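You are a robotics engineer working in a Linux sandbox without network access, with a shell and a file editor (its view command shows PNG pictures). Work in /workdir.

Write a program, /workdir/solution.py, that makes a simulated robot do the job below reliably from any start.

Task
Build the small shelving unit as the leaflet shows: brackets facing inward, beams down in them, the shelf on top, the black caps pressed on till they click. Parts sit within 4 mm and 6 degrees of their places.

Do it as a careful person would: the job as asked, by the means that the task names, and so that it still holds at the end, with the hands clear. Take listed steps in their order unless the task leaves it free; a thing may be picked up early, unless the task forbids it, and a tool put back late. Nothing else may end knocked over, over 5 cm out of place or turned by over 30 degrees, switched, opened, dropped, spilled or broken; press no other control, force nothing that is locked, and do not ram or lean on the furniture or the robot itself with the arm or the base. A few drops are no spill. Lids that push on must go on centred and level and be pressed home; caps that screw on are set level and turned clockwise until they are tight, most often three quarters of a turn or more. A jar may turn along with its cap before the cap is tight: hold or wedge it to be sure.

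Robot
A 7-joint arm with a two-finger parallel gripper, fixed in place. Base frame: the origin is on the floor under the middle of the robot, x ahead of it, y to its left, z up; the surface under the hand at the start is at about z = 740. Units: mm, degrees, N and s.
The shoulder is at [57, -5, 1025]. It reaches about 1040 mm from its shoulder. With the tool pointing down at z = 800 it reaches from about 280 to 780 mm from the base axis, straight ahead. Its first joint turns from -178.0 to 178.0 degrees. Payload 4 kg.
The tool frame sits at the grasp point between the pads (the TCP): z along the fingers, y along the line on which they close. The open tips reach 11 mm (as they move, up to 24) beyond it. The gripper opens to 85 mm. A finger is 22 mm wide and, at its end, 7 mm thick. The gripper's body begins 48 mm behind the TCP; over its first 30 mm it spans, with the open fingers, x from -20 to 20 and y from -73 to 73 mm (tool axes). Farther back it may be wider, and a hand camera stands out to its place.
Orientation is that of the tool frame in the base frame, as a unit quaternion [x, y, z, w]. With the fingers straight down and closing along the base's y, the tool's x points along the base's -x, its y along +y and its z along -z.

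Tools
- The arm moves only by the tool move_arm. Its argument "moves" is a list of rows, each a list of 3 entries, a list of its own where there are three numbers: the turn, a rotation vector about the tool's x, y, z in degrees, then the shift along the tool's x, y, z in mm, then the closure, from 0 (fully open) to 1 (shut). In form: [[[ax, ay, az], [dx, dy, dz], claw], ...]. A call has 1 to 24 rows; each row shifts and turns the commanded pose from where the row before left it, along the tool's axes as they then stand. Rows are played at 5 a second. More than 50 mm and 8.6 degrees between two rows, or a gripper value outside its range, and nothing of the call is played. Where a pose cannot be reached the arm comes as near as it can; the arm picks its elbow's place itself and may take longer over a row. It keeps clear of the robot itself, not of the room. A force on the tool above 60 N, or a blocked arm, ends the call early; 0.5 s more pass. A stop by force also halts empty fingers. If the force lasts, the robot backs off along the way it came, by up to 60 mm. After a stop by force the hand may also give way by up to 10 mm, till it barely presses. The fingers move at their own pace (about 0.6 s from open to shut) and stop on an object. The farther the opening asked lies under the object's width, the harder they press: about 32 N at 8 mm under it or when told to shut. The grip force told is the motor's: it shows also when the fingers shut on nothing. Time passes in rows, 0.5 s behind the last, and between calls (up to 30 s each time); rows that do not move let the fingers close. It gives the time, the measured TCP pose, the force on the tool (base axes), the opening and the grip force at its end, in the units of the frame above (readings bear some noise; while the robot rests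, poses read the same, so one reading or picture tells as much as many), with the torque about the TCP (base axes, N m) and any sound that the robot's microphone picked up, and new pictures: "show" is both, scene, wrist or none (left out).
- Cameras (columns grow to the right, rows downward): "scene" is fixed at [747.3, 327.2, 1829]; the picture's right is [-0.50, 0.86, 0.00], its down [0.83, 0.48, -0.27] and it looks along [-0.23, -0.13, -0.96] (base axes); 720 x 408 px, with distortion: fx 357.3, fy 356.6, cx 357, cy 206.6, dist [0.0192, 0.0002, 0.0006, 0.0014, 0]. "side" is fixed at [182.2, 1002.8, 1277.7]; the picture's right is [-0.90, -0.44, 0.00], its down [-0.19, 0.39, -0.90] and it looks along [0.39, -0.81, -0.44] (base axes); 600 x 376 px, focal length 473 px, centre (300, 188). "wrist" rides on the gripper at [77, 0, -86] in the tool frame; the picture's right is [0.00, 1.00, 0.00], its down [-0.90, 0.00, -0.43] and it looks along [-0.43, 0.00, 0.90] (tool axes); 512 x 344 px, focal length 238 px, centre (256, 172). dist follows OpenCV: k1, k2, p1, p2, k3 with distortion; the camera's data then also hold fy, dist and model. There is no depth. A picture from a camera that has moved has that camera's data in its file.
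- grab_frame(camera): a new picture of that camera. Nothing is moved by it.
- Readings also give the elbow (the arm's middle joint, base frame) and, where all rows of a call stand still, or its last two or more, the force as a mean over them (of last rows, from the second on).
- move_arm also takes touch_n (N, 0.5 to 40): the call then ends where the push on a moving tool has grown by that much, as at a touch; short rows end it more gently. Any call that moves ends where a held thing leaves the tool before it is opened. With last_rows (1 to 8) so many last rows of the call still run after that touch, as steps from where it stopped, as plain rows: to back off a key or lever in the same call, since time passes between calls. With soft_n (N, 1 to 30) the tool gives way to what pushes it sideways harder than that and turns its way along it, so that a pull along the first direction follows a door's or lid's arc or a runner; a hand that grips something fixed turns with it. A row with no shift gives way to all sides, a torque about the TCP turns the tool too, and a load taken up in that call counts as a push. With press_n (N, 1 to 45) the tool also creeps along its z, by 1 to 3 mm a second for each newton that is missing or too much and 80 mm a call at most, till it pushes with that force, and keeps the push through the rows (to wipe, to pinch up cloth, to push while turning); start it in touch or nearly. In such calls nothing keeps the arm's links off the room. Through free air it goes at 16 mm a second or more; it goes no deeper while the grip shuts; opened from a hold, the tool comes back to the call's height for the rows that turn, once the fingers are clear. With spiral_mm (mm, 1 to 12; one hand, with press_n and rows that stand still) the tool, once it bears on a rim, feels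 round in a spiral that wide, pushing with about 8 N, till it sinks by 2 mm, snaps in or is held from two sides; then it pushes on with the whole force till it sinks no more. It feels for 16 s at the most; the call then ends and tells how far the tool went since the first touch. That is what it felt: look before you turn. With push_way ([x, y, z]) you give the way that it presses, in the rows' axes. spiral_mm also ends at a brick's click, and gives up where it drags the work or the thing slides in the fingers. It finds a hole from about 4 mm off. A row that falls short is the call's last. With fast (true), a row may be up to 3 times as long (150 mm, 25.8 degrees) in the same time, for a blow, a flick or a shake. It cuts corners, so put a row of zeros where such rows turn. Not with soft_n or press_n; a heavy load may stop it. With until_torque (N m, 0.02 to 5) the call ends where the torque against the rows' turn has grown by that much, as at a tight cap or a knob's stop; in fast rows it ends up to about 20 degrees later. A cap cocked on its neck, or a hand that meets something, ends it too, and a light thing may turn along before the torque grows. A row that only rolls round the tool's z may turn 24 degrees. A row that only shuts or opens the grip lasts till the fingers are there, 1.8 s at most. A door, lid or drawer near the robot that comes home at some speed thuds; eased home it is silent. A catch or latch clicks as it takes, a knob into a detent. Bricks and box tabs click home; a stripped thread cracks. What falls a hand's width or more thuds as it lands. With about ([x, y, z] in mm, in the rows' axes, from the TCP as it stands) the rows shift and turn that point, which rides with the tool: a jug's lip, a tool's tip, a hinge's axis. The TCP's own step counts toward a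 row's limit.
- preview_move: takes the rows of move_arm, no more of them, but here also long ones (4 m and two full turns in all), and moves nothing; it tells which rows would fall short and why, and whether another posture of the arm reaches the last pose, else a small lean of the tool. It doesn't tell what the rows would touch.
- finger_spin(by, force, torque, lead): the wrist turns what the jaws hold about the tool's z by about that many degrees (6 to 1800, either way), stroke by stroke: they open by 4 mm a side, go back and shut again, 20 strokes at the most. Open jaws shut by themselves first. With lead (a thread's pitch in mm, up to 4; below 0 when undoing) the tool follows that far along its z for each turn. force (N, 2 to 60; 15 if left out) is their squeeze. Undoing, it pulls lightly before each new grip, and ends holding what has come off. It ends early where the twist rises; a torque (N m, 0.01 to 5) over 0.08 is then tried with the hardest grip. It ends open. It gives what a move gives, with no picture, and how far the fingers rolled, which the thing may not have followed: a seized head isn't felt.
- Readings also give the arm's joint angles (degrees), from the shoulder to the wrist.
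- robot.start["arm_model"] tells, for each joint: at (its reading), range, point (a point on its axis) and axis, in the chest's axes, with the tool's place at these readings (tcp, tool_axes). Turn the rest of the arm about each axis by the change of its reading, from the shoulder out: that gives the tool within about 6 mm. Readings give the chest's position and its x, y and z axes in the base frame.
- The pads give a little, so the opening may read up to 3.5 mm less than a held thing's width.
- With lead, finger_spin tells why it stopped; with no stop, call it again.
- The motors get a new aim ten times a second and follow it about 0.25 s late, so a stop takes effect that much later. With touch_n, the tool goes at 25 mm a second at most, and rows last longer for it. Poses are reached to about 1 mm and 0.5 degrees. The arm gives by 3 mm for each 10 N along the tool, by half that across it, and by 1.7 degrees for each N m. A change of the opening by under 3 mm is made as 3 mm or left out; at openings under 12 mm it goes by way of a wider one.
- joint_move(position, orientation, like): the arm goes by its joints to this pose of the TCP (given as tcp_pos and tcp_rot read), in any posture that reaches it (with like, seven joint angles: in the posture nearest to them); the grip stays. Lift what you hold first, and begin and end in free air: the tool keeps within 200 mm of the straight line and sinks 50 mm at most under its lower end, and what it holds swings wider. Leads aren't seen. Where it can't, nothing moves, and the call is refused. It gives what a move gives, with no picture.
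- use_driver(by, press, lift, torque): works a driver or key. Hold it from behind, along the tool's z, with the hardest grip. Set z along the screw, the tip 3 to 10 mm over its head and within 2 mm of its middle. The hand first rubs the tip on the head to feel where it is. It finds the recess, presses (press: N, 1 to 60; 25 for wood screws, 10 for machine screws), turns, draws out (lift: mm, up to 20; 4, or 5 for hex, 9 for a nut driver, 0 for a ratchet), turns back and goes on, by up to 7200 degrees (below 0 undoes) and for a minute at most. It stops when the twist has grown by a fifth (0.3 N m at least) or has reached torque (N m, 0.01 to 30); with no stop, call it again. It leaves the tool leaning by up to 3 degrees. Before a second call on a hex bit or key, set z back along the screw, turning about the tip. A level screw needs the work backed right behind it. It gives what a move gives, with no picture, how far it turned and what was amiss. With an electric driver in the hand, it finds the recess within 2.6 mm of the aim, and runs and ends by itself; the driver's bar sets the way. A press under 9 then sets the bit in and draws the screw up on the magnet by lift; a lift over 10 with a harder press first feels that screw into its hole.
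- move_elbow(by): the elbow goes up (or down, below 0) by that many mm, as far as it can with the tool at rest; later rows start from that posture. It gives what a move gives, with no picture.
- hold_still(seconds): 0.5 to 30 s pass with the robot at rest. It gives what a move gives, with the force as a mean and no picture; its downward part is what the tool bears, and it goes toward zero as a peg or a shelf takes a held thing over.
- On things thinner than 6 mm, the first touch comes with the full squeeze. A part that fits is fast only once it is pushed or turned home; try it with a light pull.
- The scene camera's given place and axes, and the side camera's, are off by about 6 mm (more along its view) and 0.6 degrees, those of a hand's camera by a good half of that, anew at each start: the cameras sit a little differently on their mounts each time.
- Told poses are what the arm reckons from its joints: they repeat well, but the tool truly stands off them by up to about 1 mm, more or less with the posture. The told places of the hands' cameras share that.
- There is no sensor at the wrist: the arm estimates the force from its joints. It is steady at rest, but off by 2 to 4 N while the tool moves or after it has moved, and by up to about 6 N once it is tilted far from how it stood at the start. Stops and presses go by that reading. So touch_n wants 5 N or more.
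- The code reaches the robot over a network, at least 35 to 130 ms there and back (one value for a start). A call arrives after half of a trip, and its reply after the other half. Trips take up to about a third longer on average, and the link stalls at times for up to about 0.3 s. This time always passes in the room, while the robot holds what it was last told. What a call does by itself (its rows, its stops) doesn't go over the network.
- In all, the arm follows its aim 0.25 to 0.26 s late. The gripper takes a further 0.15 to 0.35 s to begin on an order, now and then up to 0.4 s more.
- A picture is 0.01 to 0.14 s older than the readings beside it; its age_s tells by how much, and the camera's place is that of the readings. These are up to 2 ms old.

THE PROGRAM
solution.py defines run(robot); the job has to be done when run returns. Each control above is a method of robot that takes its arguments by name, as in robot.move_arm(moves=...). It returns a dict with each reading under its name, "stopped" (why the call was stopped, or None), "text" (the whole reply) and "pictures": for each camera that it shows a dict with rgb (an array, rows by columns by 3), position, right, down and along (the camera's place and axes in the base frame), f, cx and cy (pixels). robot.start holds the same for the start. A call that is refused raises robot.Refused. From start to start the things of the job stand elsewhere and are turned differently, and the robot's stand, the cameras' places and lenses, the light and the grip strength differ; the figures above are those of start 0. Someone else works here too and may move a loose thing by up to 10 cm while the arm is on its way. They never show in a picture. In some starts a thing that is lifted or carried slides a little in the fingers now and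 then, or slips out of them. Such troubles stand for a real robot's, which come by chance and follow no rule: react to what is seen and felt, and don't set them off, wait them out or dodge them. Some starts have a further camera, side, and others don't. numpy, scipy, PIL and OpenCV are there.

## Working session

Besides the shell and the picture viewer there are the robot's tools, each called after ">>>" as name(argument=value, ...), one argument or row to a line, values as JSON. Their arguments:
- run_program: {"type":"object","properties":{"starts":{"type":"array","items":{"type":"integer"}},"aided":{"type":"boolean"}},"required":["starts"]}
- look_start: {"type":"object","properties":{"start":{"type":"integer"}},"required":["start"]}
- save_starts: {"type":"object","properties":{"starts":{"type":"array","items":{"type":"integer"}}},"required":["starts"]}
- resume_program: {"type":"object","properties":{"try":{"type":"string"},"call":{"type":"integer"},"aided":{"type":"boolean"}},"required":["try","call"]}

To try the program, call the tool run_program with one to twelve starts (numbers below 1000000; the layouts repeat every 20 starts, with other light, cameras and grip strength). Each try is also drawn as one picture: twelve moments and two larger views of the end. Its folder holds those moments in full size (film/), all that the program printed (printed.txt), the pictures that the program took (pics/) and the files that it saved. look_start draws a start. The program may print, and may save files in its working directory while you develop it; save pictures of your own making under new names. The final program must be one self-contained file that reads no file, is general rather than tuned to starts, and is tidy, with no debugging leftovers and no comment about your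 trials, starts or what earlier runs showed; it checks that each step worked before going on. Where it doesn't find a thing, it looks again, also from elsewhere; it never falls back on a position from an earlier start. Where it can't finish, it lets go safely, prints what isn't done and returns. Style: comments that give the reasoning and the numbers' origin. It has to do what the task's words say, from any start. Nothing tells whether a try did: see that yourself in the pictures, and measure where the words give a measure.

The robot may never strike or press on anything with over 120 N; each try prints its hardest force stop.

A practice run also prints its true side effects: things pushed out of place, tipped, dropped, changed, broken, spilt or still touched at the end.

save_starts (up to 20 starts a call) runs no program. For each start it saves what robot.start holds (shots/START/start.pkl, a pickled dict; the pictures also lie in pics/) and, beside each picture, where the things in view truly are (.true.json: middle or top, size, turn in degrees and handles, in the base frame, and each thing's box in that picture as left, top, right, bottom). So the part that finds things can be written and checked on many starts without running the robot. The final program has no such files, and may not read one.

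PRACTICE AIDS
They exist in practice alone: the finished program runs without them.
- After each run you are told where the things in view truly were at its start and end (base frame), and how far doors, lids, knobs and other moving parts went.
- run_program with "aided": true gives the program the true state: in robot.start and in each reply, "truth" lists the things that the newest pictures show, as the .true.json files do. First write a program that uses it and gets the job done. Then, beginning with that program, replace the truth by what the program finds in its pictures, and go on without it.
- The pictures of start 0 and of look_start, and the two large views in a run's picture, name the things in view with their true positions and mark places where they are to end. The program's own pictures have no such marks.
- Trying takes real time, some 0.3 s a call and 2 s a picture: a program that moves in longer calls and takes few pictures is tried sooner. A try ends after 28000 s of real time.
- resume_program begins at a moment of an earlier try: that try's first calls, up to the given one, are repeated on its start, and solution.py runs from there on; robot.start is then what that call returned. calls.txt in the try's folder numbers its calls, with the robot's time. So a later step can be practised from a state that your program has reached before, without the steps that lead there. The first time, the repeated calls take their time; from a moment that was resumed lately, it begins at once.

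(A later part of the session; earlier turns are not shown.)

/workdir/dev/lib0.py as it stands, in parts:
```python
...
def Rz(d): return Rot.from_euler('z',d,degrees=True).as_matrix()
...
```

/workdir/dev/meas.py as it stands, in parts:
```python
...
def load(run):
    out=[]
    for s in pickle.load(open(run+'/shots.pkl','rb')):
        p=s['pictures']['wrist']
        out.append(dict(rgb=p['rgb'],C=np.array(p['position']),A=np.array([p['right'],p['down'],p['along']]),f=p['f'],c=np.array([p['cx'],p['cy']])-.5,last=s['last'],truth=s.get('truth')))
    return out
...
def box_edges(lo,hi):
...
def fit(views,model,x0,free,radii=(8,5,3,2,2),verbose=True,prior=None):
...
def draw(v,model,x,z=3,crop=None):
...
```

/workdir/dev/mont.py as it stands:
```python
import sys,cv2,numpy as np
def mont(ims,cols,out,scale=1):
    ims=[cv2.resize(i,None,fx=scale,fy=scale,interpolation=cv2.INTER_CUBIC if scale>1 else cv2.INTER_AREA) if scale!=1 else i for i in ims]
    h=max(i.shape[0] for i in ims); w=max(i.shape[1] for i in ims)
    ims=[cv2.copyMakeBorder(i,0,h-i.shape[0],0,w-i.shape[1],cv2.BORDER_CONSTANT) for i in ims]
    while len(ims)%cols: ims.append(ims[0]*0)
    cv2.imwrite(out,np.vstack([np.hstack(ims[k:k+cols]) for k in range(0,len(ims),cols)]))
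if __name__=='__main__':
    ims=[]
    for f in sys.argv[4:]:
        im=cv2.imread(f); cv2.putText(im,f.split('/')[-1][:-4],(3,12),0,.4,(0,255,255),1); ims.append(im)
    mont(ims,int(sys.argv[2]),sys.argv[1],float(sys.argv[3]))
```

>>> resume_program(
  try="runs/005_start17",
  call=142,
  aided=true,
)

```text
start 17: the program ran to its end; ended at 231 s after 18 calls; force stops 0; side effects: br cap0 is still touched; picture: runs/006_start17/film.png
truly, at the start (base frame, mm): shelving post middle [664.0, -136.0, 829.0], turned -90.0 degrees; shelving post middle [664.0, -192.0, 829.0], turned -90.0 degrees; shelving post middle [664.0, -248.0, 829.0], turned -90.0 degrees; shelving post middle [664.0, -304.0, 829.0], turned -90.0 degrees; long beam middle [588.0, -215.0, 760.0], turned -90.0 degrees; long beam middle [541.0, -215.0, 760.0], turned -90.0 degrees; short beam middle [495.0, -215.0, 760.0], turned -90.0 degrees; short beam middle [470.0, -327.0, 760.0], turned -1.0 degrees; steel shelf middle [613.0, 330.0, 776.0], turned -90.0 degrees; post cap middle [513.0, 439.0, 757.0], turned 28.0 degrees; post cap middle [448.0, 421.0, 757.0], turned 65.0 degrees; post cap middle [437.0, 314.0, 757.0], turned 39.0 degrees; post cap middle [692.0, 81.0, 757.0], turned -12.0 degrees; shelving base middle [563.0, 60.0, 766.0], turned -90.0 degrees; shelving kit board middle [563.0, 60.0, 751.0], turned -90.0 degrees
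truly, at the end (base frame, mm): shelving post middle [626.0, 66.0, 872.0], turned 173.0 degrees; shelving post middle [514.0, 87.0, 866.0], turned -98.0 degrees; shelving post middle [596.0, -138.0, 839.0], turned 82.0 degrees; shelving post middle [530.0, -222.0, 767.0], turned -10.0 degrees; long beam middle [615.0, -43.0, 890.0], turned -98.0 degrees; long beam middle [495.0, -9.0, 808.0], turned -98.0 degrees; short beam middle [569.0, 77.0, 905.0], turned 168.0 degrees; short beam middle [464.0, -555.0, 746.0], turned -1.0 degrees; steel shelf middle [415.0, -204.0, 780.0], turned -87.0 degrees; post cap middle [629.0, 59.0, 955.0], turned -5.0 degrees; post cap middle [448.0, 417.0, 757.0], turned 65.0 degrees; post cap middle [437.0, 310.0, 757.0], turned 39.0 degrees; post cap middle [692.0, 78.0, 757.0], turned -12.0 degrees; shelving base middle [557.0, -17.0, 782.0], turned -98.0 degrees; shelving kit board middle [563.0, 57.0, 751.0], turned -90.0 degrees; shelving leaflet middle [875.0, 294.0, 873.0], turned -100.0 degrees
': 0, 'foot_top_z': [910.0, 926.0]}
go [631.2 168.9 968.4] err [ -4.2  -0.1 -31.3] [0.46 1.95 0.  ] t 224.1 F [-1.2, 0.8, 1.6] w 24.8 21.8 q [15.2, 43.6, -2.4, 61.8, 1.5, 74.8, -17.6] 
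go [625.  -50.5 990. ] err [  5.5  89.8 -16.2] [13.36  0.76 -1.99] t 225.9 F [5.9, 7.9, -0.9] w 26.0 21.8 q [-4.9, 38.4, -3.4, 66.2, -11.3, 75.0, 2.8] stopped in row 5: the arm was blocked; the commanded pose is now the measured one
t: 225.9
tcp_pos: [630.5, 39.3, 973.8]
tcp_rot: [0.993, -0.021, 0.008, -0.113]
wrist_force: [5.9, 7.9, -0.9]
moment: [-0.01, 0.01, -0.23]
gripper_width: 26.0
grip_force: 21.8
joint angles: [-4.9, 38.4, -3.4, 66.2, -11.3, 75.0, 2.8]
elbow: [320.2, -28.1, 1354.8]
joints allow a turn about the tool's z of: [200.0, -210.0]
chest position: [0.3, 0.4, 1024.8]
chest axes: [[1.0, -0.0007, -0.0003], [0.0007, 1.0, -0.0004], [0.0003, 0.0004, 1.0]]
heard: thud
stops so far: 1
stopped in row 5: the arm was blocked; the commanded pose is now the measured one
go [625.  -50.5 930. ] err [ 5.4 94.  40.7] [ 0.81 -0.09 -0.35] t 227.1 F [2.6, 7.4, -4.7] w 26.0 21.1 q [-5.0, 38.4, -3.6, 67.1, -12.0, 74.1, 2.8] stopped in row 3: the force on the tool changed by as much as was asked; the commanded pose now lies on the row's line, as far along as the tool got
t: 227.1
tcp_pos: [630.4, 43.5, 970.7]
tcp_rot: [0.992, -0.024, 0.009, -0.12]
wrist_force: [2.6, 7.4, -4.7]
moment: [-0.18, -0.03, -0.28]
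gripper_width: 26.0
grip_force: 21.1
joint angles: [-5.0, 38.4, -3.6, 67.1, -12.0, 74.1, 2.8]
elbow: [320.2, -28.1, 1354.8]
joints allow a turn about the tool's z of: [200.0, -210.0]
chest position: [0.2, 0.4, 1024.8]
chest axes: [[1.0, 0.0, -0.0002], [0.0, 1.0, -0.0002], [0.0002, 0.0002, 1.0]]
stops so far: 1
stopped in row 3: the force on the tool changed by as much as was asked; the commanded pose now lies on the row's line, as far along as the tool got
t: 229.7
tcp_pos: [635.5, 68.7, 934.1]
tcp_rot: [0.991, -0.018, 0.018, -0.133]
wrist_force: [4.8, 17.5, 22.8]
mean force: [4.96, 15.39, 8.89]
moment: [0.51, 0.08, -0.37]
gripper_width: 26.7
grip_force: 21.6
joint angles: [-4.0, 40.2, -4.8, 71.3, -13.3, 66.8, 3.4]
elbow: [329.9, -23.9, 1346.1]
joints allow a turn about the tool's z of: [200.0, -210.0]
chest position: [-0.3, 0.6, 1024.8]
chest axes: [[1.0, 0.0, 0.0003], [0.0, 1.0, -0.0005], [-0.0003, 0.0005, 1.0]]
stops so far: 1
go [635.5  68.7 994.1] err [ -4.5 -14.1 -23.6] [-1.81  1.48 -0.41] t 230.7 F [1.1, 1.7, -9.8] w 25.2 22.5 q [-3.7, 38.7, -3.5, 66.5, -11.6, 74.4, 1.4]
```

```bash
cd /workdir; head -20 runs/006_start17/printed.txt | cut -c1-420
```

```text
18 {'stopped': None, 't': 208.1, 'tcp_pos': [626.3, 169.7, 935.4], 'tcp_rot': [1.0, 0.0, 0.002, -0.001], 'wrist_force': [-2.8, 0.6, 17.3], 'mean force': [-2.64, 0.08, 15.28], 'moment': [-0.2, 0.05, 0.24], 'gripper_width': 24.8, 'grip_force': 22.0, "joints allow a turn about the tool's z of": [180.0, -220.0], 'heard': 'snap'}
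["joints allow a turn about the tool's z of: [180.0, -220.0]"]
{'name': 'post cap', 'centre': [628.0, 170.0, 917.0], 'size': [25.0, 25.0, 16.0], 'yaw': 0.0, 'tilt': 1, 'foot_top_z': [909.0, 925.0]}
24 {'stopped': None, 't': 210.8, 'tcp_pos': [627.6, 170.5, 935.1], 'tcp_rot': [1.0, 0.0, 0.005, -0.001], 'wrist_force': [-3.4, -0.4, 23.7], 'mean force': [-3.61, -0.58, 23.08], 'moment': [-0.26, -0.06, 0.22], 'gripper_width': 24.8, 'grip_force': 21.5, "joints allow a turn about the tool's z of": [180.0, -220.0]}
["joints allow a turn about the tool's z of: [180.0, -220.0]"]
{'name': 'post cap', 'centre': [629.0, 171.0, 917.0], 'size': [25.0, 25.0, 16.0], 'yaw': 0.0, 'tilt': 0, 'foot_top_z': [909.0, 925.0]}
30 {'stopped': None, 't': 213.4, 'tcp_pos': [628.6, 170.7, 931.2], 'tcp_rot': [1.0, 0.0, 0.009, -0.002], 'wrist_force': [-2.0, -0.1, 28.5], 'mean force': [-2.69, -0.35, 27.77], 'moment': [-0.33, 0.13, 0.21], 'gripper_width': 24.8, 'grip_force': 21.9, "joints allow a turn about the tool's z of": [180.0, -220.0]}
["joints allow a turn about the tool's z of: [180.0, -220.0]"]
{'name': 'post cap', 'centre': [630.0, 171.0, 917.0], 'size': [25.0, 25.0, 16.0], 'yaw': 0.0, 'tilt': 2, 'foot_top_z': [909.0, 925.0]}
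36 {'stopped': None, 't': 216.1, 'tcp_pos': [629.9, 170.5, 909.6], 'tcp_rot': [1.0, -0.001, 0.012, -0.001], 'wrist_force': [-2.1, -2.7, 32.5], 'mean force': [-1.48, -1.11, 28.03], 'moment': [-0.02, 0.14, 0.28], 'gripper_width': 24.4, 'grip_force': 22.1, "joints allow a turn about the tool's z of": [190.0, -220.0]}
["joints allow a turn about the tool's z of: [190.0, -220.0]"]
{'name': 'post cap', 'centre': [629.0, 170.0, 917.0], 'size': [25.0, 25.0, 16.0], 'yaw': 0.0, 'tilt': 2, 'foot_top_z': [909.0, 925.0]}
42 {'stopped': None, 't': 218.7, 'tcp_pos': [631.2, 168.9, 908.4], 'tcp_rot': [1.0, -0.002, 0.015, 0.003], 'wrist_force': [-4.0, -3.9, 42.6], 'mean force': [-3.42, -3.46, 40.44], 'moment': [-0.29, 0.28, 0.24], 'gripper_width': 26.0, 'grip_force': 20.9, "joints allow a turn about the tool's z of": [190.0, -220.0]}
["joints allow a turn about the tool's z of: [190.0, -220.0]"]
{'name': 'post cap', 'centre': [630.0, 169.0, 917.0], 'size': [25.0, 25.0, 16.0], 'yaw': 0.0, 'tilt': 2, 'foot_top_z': [908.0, 925.0]}
go [631.2 168.9 908.4] err [0.8 0.7 1.3] [-0.11 -0.11 -0.  ] t 221.5 F [-1.2, -0.5, 0.5] w 44.8 0.0 q [15.9, 44.2, -1.9, 65.9, 2.4, 68.4, -18.3] 
go [631.2 168.9 968.4] err [ -3.9   0.1 -31.7] [0.46 1.95 0.  ] t 222.4 F [-0.6, 0.6, -1.2] w 44.8 0.0 q [15.2, 43.6, -2.4, 61.8, 1.5, 74.8, -17.6] 
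{'name': 'post cap', 'centre': [625.0, 170.0, 918.0], 'size': [25.0, 25.0, 16.0], 'yaw': 0.0, 'tilt': 0, 'foot_top_z': [910.0, 926.0]}
go [631.2 168.9 968.4] err [ -4.2  -0.1 -31.3] [0.46 1.95 0.  ] t 224.1 F [-1.2, 0.8, 1.6] w 24.8 21.8 q [15.2, 43.6, -2.4, 61.8, 1.5, 74.8, -17.6] 
go [625.  -50.5 990. ] err [  5.5  89.8 -16.2] [13.36  0.76 -1.99] t 225.9 F [5.9, 7.9, -0.9] w 26.0 21.8 q [-4.9, 38.4, -3.4, 66.2, -11.3, 75.0, 2.8] stopped in row 5: the arm was blocked; the commanded pose is now the measured one
```

>>> save_starts(
  starts=[20,21,22,23,24,25,26,27,28,29,30,31,32,33,34,35,36,37,38,39],
)

```text
shots/20: start.pkl, pics/000_scene.true.json, pics/000_wrist.true.json, pics/000_side.true.json
shots/21: start.pkl, pics/000_scene.true.json, pics/000_wrist.true.json, pics/000_side.true.json
shots/22: start.pkl, pics/000_scene.true.json, pics/000_wrist.true.json, pics/000_side.true.json
shots/23: start.pkl, pics/000_scene.true.json, pics/000_wrist.true.json, pics/000_side.true.json
shots/24: start.pkl, pics/000_scene.true.json, pics/000_wrist.true.json, pics/000_side.true.json
shots/25: start.pkl, pics/000_scene.true.json, pics/000_wrist.true.json, pics/000_side.true.json
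shots/26: start.pkl, pics/000_scene.true.json, pics/000_wrist.true.json, pics/000_side.true.json
shots/27: start.pkl, pics/000_scene.true.json, pics/000_wrist.true.json, pics/000_side.true.json
shots/28: start.pkl, pics/000_scene.true.json, pics/000_wrist.true.json, pics/000_side.true.json
shots/29: start.pkl, pics/000_scene.true.json, pics/000_wrist.true.json, pics/000_side.true.json
shots/30: start.pkl, pics/000_scene.true.json, pics/000_wrist.true.json, pics/000_side.true.json
shots/31: start.pkl, pics/000_scene.true.json, pics/000_wrist.true.json, pics/000_side.true.json
shots/32: start.pkl, pics/000_scene.true.json, pics/000_wrist.true.json, pics/000_side.true.json
shots/33: start.pkl, pics/000_scene.true.json, pics/000_wrist.true.json, pics/000_side.true.json
shots/34: start.pkl, pics/000_scene.true.json, pics/000_wrist.true.json, pics/000_side.true.json
shots/35: start.pkl, pics/000_scene.true.json, pics/000_wrist.true.json, pics/000_side.true.json
shots/36: start.pkl, pics/000_scene.true.json, pics/000_wrist.true.json, pics/000_side.true.json
shots/37: start.pkl, pics/000_scene.true.json, pics/000_wrist.true.json, pics/000_side.true.json
shots/38: start.pkl, pics/000_scene.true.json, pics/000_wrist.true.json, pics/000_side.true.json
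shots/39: start.pkl, pics/000_scene.true.json, pics/000_wrist.true.json, pics/000_side.true.json
```

```bash
cd /workdir; python3 dev/mont.py v/a.png 8 0.48 $(for i in $(seq 0 39); do echo shots/$i/pics/000_wrist.png; done); cat > dev/iktest.py <<'EOF'
import re,numpy as np
from scipy.spatial.transform import Rotation as Rot
from lib0 import *
def fk(q):
    R=np.eye(3); p=np.array([60,0,1025.]); ax=[];pt=[]
    for i,(a,L) in enumerate(zip('zyZyZyZ',(0,420.8,0,314.3,0,309.5,0))):
        v={'z':[0,0,1],'y':[0,1,0],'Z':[0,0,-1]}[a]; ax.append(R@v); pt.append(p)
        R=R@Rot.from_rotvec(np.array(v)*q[i],degrees=True).as_matrix(); p=p+R[:,2]*L
    ax=np.array(ax); J=np.r_[np.cross(ax,p-np.array(pt)).T,ax.T]
    return p,R@Rz(180),J
Q=[np.array(eval(l.split(' q ')[1].split(']')[0]+']')) for l in open('../runs/004_start1/printed.txt') if l.startswith('go')][:14]
Q2=[np.array(eval(l.split(' q ')[1].split(']')[0]+']')) for l in open('../runs/003_start0/printed.txt') if l.startswith('go')][:18]
for QQ in (Q,Q2):
  for a,b in zip(QQ,QQ[1:]):
    p0,R0,_=fk(a);p1,R1,_=fk(b); rv=Rot.from_matrix(R0.T@R1).as_rotvec(); q=a.copy()
    for t in np.linspace(0,1,40)[1:]:
        for _ in range(2):
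            p,R,J=fk(q); e=np.r_[p0+(p1-p0)*t-p,Rot.from_matrix(R0@Rot.from_rotvec(rv*t).as_matrix()@R.T).as_rotvec()]
            q+=np.degrees(np.linalg.pinv(J)@e)
    print(np.round(b-a).astype(int),np.round(q-b).astype(int))
EOF
cd dev; python3 iktest.py
```

```text
[ -3   9  -2  11  -6 -18   7] [0 0 0 0 0 0 0]
[-15  -1 -20  -1   8  -1  81] [-1  0 -1  0  0  0  0]
[-15   0 -19   0   8   0  82] [-1  0 -1  0  0  0  0]
[-24  -3   8 -19  -4  21  34] [-1  0 -1  0  0  0  0]
[ 2 14 -2 -8  2 -6 -4] [ 1  0  2  0 -1  0  1]
[  9  20   3 -31   3  25  -6] [ 0  0 -1  0  1  0  0]
[ -9 -16   9  11 -10  -8 -27] [0 0 0 0 0 0 0]
[ -8  25   0 -27  -2  12   6] [ 0  0 -1  0  1  0  0]
[ -6  -1   3   7 -14   0 -34] [0 0 0 0 0 0 0]
[ 12 -15   7  16  10 -15  -6] [0 0 0 0 0 0 0]
[ 8 -5  0 14  1 -9 -5] [0 0 0 0 0 0 0]
[-5  4  0 -7 -1  4  4] [0 0 0 0 0 0 0]
[ 10   0  22  -8 -13  13 -82] [0 0 0 0 0 0 0]
[  3   8   6  10   8 -15  -7] [0 0 0 0 0 0 0]
[-14   1   2   9   5  -8   8] [0 0 0 0 0 0 0]
[ -5 -10 -10 -15 -13  22  11] [0 0 0 0 0 0 0]
[ -2  14   5 -26   6  11  18] [ 0  0 -1  0  0  0  0]
[-23  -7 -14  48  30 -45 -34] [  9  -8  17   0 -17 -11  14]
[ -6  15  -1  20  74   6 -59] [-1  1 -2  0 -1  1  2]
[  13  -14   -6  -47 -100   38   80] [ 1 -2  4  0 -3 -2  3]
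[ 29   1  27 -20 -12   2 -85] [ 0  0 -1  0  1  0  0]
[ 26   7  19   9  24  -1 -26] [-1  0 -1  0  1  1  0]
[-13 -17  -6  40  27 -33   9] [ 1  0  1  0  0 -1  0]
[-37  13 -48 -28 -34  37  89] [  4  -9  16   0 -12  -8  10]
[-11  13   9  12  16 -16   4] [0 0 0 0 0 0 0]
[-2 -7 -6 -5 -8  8  5] [ 0  0 -1  0  0  0  0]
[ 78   9  14 -42  -2  11 -37] [ 0  0 -1  0  1  0  0]
[  0   0   3  28   4 -18 -22] [0 0 0 0 0 0 0]
[ 30 -15  33  32  37 -14 -60] [ -8   4 -14   0   4  10   1]
[-56  14 -42 -32 -36  22  81] [  6  -8  18   0 -15 -10   9]
```

View /workdir/v/a.png

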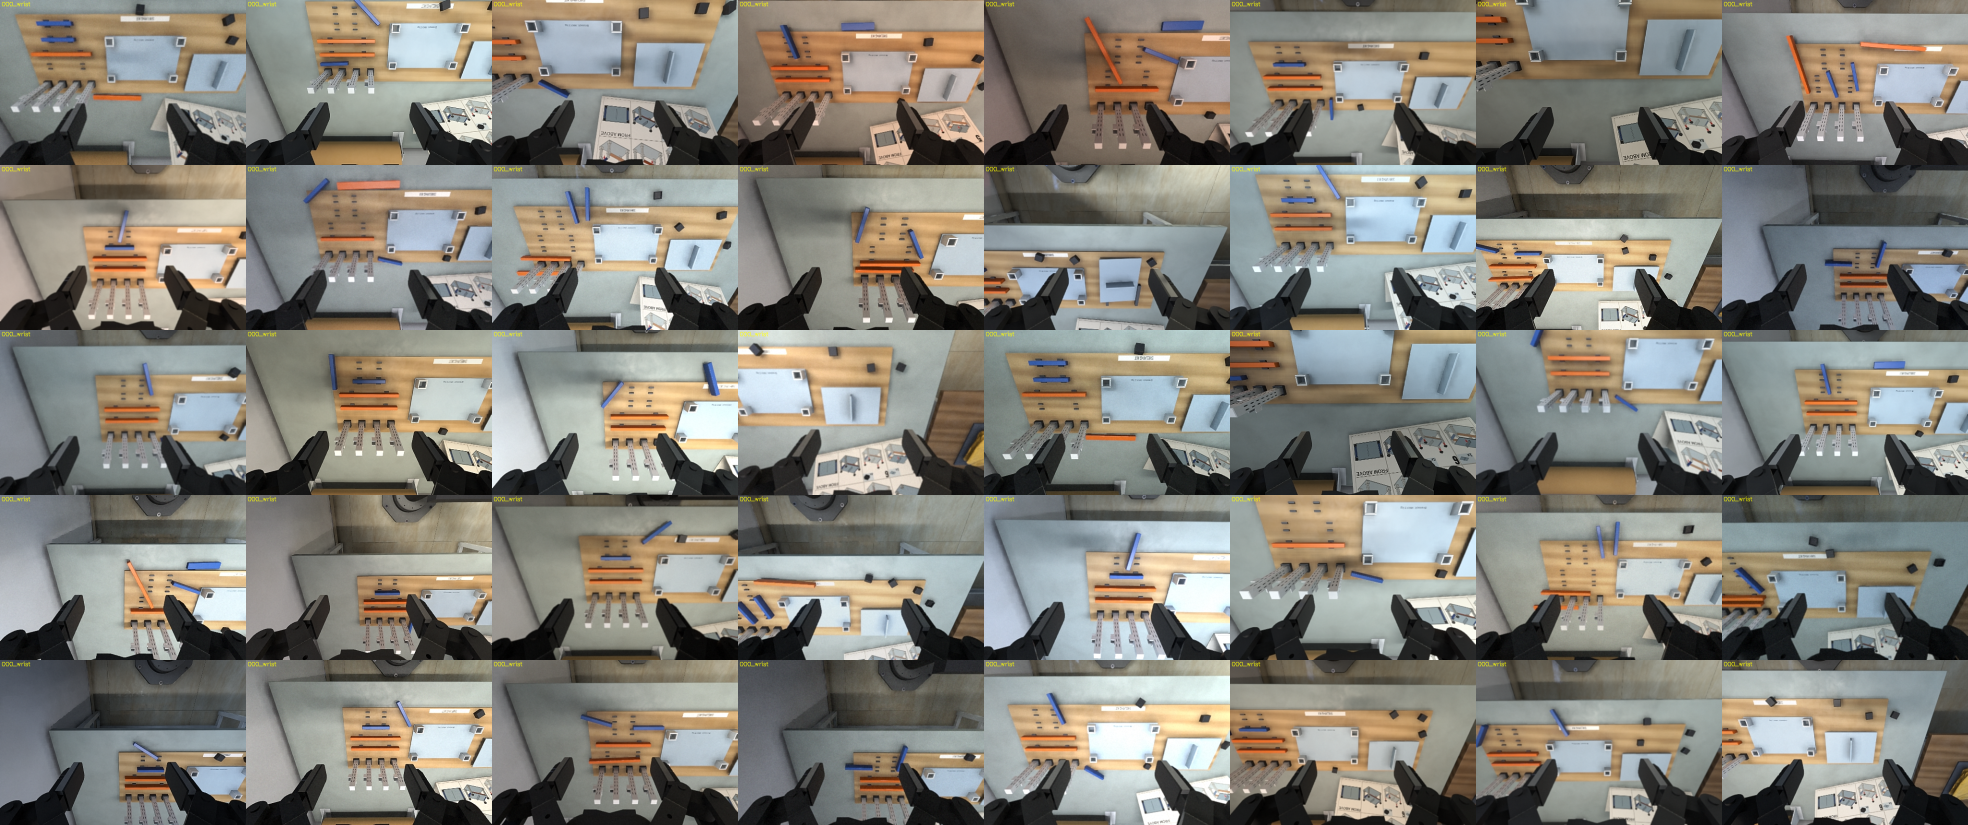

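```bash
cd /workdir/dev; python3 -c "
import json,pickle
for i in range(20,40):
    t=json.load(open(f'../shots/{i}/pics/000_scene.true.json'))['things']; s=pickle.load(open(f'../shots/{i}/start.pkl','rb'))
    p=[x for x in t if x['name']=='shelving post']
    print(i,p[0]['centre'][0]-101,p[0]['centre'][1]+195,p[0]['yaw'],p[0]['foot_top_z'],s['chest position'][2],list(s['pictures']),end=' | ')
"; cat > m3.py <<'EOF'
from meas import *; from mont import mont
V=load('../runs/005_start17'); HE=['h%d'%k for k in range(6)]
x=pickle.load(open('x3.pkl','rb')); x.update(X=563,Y=59.5,Z=749,sx=62,sy=110,**{k:0 for k in HE})
W=[V[0],V[8],V[9],V[10]]
x=fit(W,base,x,HE,(8,6,4,3,2)); x=fit(W,base,x,HE+['X','Y','px','py','pt','so','si'],(2,2))
def shelf(x):
    o=np.array([x['X']+x['qx'],x['Y']+x['qy'],x['Z']]); E=[];B=[]
    for lo,hi in (([-x['a'],-x['b'],x['zt']-2],[x['a'],x['b'],x['zt']]),([-x['fl'],-x['ft'],x['zt']],[x['fl'],x['ft'],45]),([-x['a'],-x['ll'],9],[-x['a']+2,x['ll'],x['zt']-1])):
        E+=box_edges(o+lo,o+hi); B.append((o+lo,o+hi))
    return E,B
def fixt(x):
    o=np.array([x['X'],x['Y'],x['Z']]); E=[];B=[]
    L=[([x['rx']-x['rl'],x['ry']+s*x['rs']-x['rw'],0],[x['rx']+x['rl'],x['ry']+s*x['rs']+x['rw'],x['rh']]) for s in(-1,1)] if x['rail'] else []
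    for cx,d in ((25,x['dl']),(-21.6,x['dl']),(-68,x['ds']),(-114.4,x['ds'])):
        for s in(-1,1):
            for t in(-1,1):
                c=np.array([cx+t*x['cg'],-275+s*d,0]); L.append((c+[-x['cw'],-x['cl'],0],c+[x['cw'],x['cl'],x['ch']]))
    for lo,hi in L: E+=box_edges(o+lo,o+hi); B.append((o+lo,o+hi))
    return E,B
x.update(rail=1,rx=50,ry=270,rs=60,rw=5,rl=50,rh=14,dl=55,ds=28,cg=10,cw=2,cl=7,ch=8)
x=fit([V[-1]],fixt,x,['ry','rs','rw','rl','rh'],(10,8,5,3,2)); a=draw(V[-1],fixt,x,2,(130,50,400,250))
x3=dict(x,**pickle.load(open('x3.pkl','rb'))); V3=load('../runs/003_start0'); x4=dict(x,**pickle.load(open('x4.pkl','rb')));V4=load('../runs/004_start1')
x3.update(qx=50,qy=270,a=71,b=100,zt=18,fl=50,ft=3,ll=90)
x3=fit(V3[10:14],shelf,x3,['a','b','zt','fl','ft','ll'],(6,4,3,2,2))
x4['rail']=0; x4=fit(V4[6:9],fixt,x4,['dl','ds','cg','cw','cl','ch'],(6,4,3,2,2))
mont([a,draw(V3[12],shelf,x3,2,(120,160,410,300)),draw(V3[13],shelf,x3,2,(170,130,460,300)),draw(V4[7],fixt,x4,3,(280,90,480,220))],2,'../v/a.png',1.3)
pickle.dump(x,open('x5.pkl','wb'))
EOF
python3 m3.py
```

```text
20 513.0 110.0 -90.0 [749.0, 909.0] 1024.8 ['scene', 'wrist', 'side'] | 21 413.0 10.0 -90.0 [749.0, 909.0] 1024.8 ['scene', 'wrist', 'side'] | 22 413.0 60.0 -90.0 [749.0, 909.0] 1024.8 ['scene', 'wrist', 'side'] | 23 513.0 59.0 -90.0 [749.0, 909.0] 1024.9 ['scene', 'wrist', 'side'] | 24 562.0 109.0 -90.0 [749.0, 909.0] 1024.9 ['scene', 'wrist', 'side'] | 25 563.0 10.0 -90.0 [749.0, 909.0] 1024.9 ['scene', 'wrist', 'side'] | 26 413.0 -40.0 -90.0 [749.0, 909.0] 1024.8 ['scene', 'wrist', 'side'] | 27 563.0 160.0 -90.0 [749.0, 909.0] 1024.8 ['scene', 'wrist', 'side'] | 28 613.0 60.0 -90.0 [749.0, 909.0] 1024.7 ['scene', 'wrist', 'side'] | 29 463.0 110.0 -90.0 [749.0, 909.0] 1024.9 ['scene', 'wrist',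 'side'] | 30 563.0 60.0 -90.0 [749.0, 909.0] 1024.8 ['scene', 'wrist', 'side'] | 31 613.0 160.0 -90.0 [749.0, 909.0] 1024.7 ['scene', 'wrist', 'side'] | 32 613.0 60.0 -90.0 [749.0, 909.0] 1024.9 ['scene', 'wrist', 'side'] | 33 513.0 60.0 -90.0 [749.0, 909.0] 1024.7 ['scene', 'wrist', 'side'] | 34 612.0 159.0 -90.0 [749.0, 909.0] 1024.7 ['scene', 'wrist', 'side'] | 35 563.0 10.0 -90.0 [749.0, 909.0] 1024.7 ['scene', 'wrist', 'side'] | 36 563.0 10.0 -90.0 [749.0, 909.0] 1024.8 ['scene', 'wrist', 'side'] | 37 563.0 60.0 -90.0 [749.0, 909.0] 1024.8 ['scene', 'wrist', 'side'] | 38 613.0 110.0 -90.0 [749.0, 909.0] 1024.9 ['scene', 'wrist', 'side'] | 39 513.0 -40.0 -90.0 [749.0, 909.0] 1024.8 ['scene', 'wrist', 'side'] | n 1140 mad 0.35 {'h0': -0.64, 'h1': 1.39, 'h2': 5.25, 'h3': 0.14, 'h4': 0.07, 'h5': 0.2}
n 1133 mad 0.11 {'h0': -1.63, 'h1': 1.73, 'h2': 5.47, 'h3': 0.09, 'h4': 0.02, 'h5': 0.17, 'X': 562.93, 'Y': 60.38, 'px': 77.37, 'py': 125.22, 'pt': 7.91, 'so': 13.29, 'si': 10.65}
n 245 mad 0.1 {'ry': 269.94, 'rs': 60.18, 'rw': 6.04, 'rl': 55.31, 'rh': 13.28}
n 907 mad 0.3 {'a': 71.21, 'b': 99.79, 'zt': 17.0, 'fl': 49.15, 'ft': 2.78, 'll': 90.91}
n 351 mad 0.31 {'dl': 55.0, 'ds': 28.0, 'cg': 9.43, 'cw': 2.08, 'cl': 7.03, 'ch': 5.48}
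```

View /workdir/v/a.png

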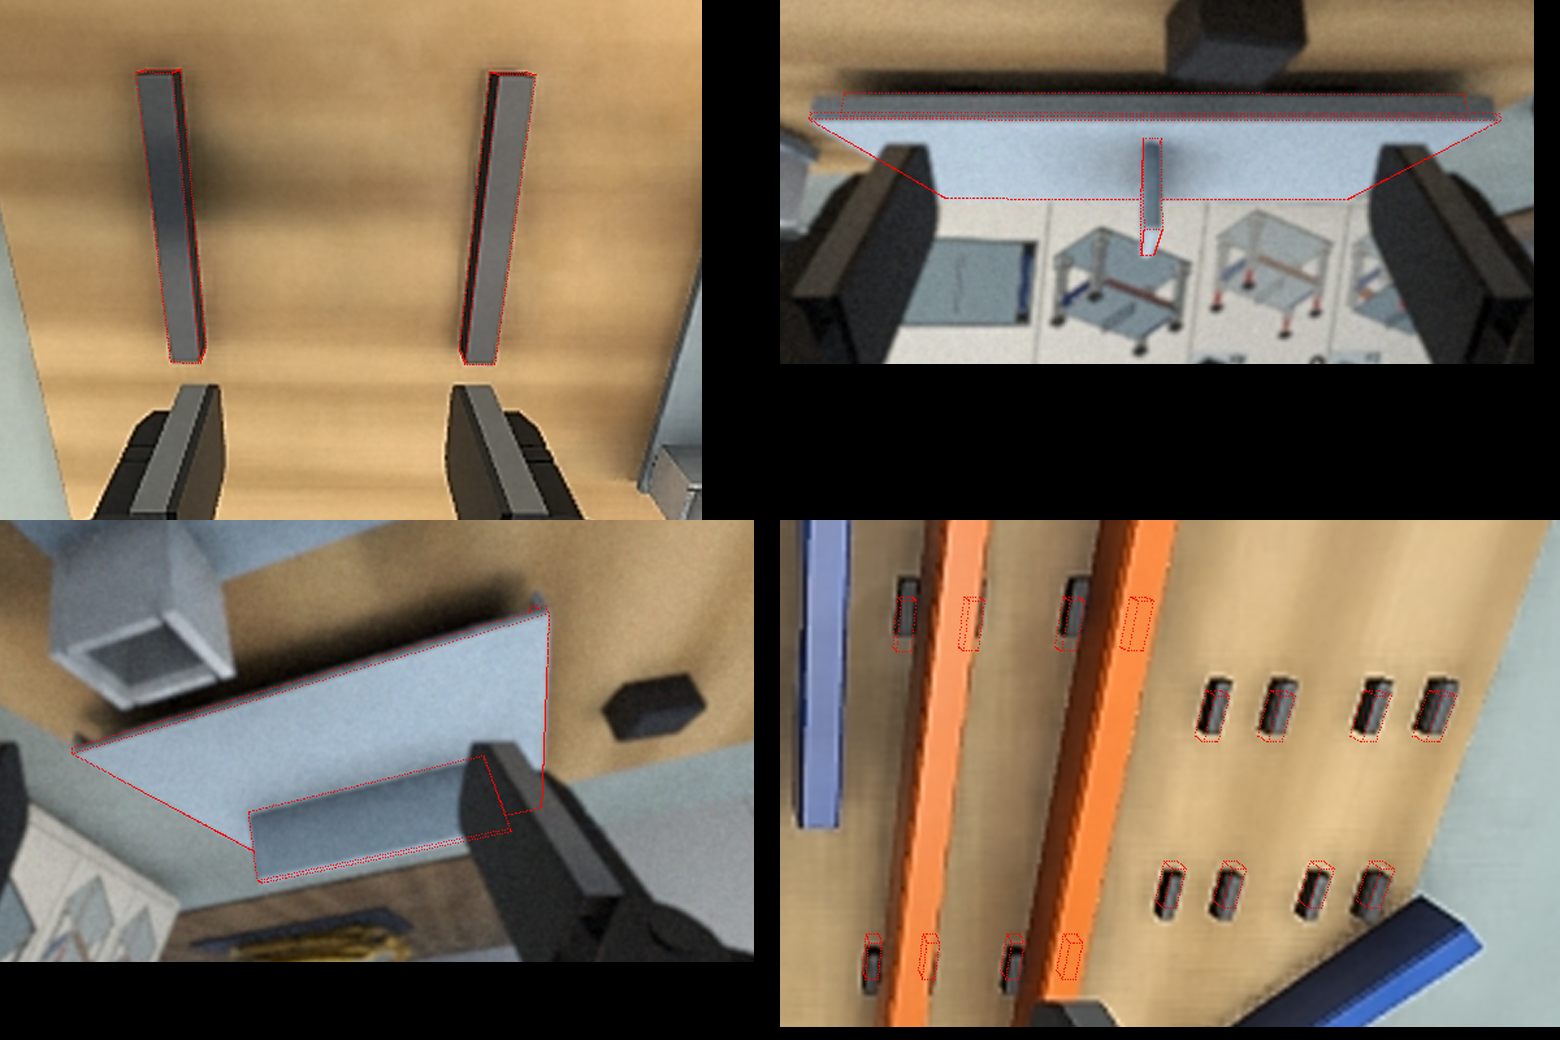

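```bash
cd /workdir/dev; cat > rect.py <<'EOF'
import pickle,json,numpy as np,cv2
from mont import mont
ims=[]
for i in (0,1,2,3,6,7,9,11,12,14,16,19):
    s=pickle.load(open(f'../shots/{i}/start.pkl','rb')); p=s['pictures']['scene']
    t=json.load(open(f'../shots/{i}/pics/000_scene.true.json'))['things']; c=[x for x in t if x['name']=='shelving post'][0]['centre']; B=np.array([c[0]-101,c[1]+195])
    X,Y=np.meshgrid(np.arange(700,-600,-4.),np.arange(800,-900,-4.),indexing='ij')
    P=np.stack([X+B[0],Y+B[1],X*0+742],-1).reshape(-1,3); A=np.array([p['right'],p['down'],p['along']])
    uv=cv2.projectPoints((P-p['position'])@A.T,np.zeros(3),np.zeros(3),np.array([[p['f'],0,p['cx']],[0,p['fy'],p['cy']],[0,0,1]]),p['dist'])[0].reshape(*X.shape,2).astype('f4')
    im=cv2.remap(p['rgb'][...,::-1],uv[...,0],uv[...,1],cv2.INTER_LINEAR)
    for x in (-200,200): im[(700-x)//4,::3]=(0,0,255)
    for y in (-600,-500,0,500): im[::3,(800-y)//4]=(0,0,255)
    cv2.putText(im,str(i),(3,14),0,.5,(0,255,255),1); ims.append(im)
mont(ims,4,'../v/a.png')
EOF
python3 rect.py
```

```text
(no output)
```

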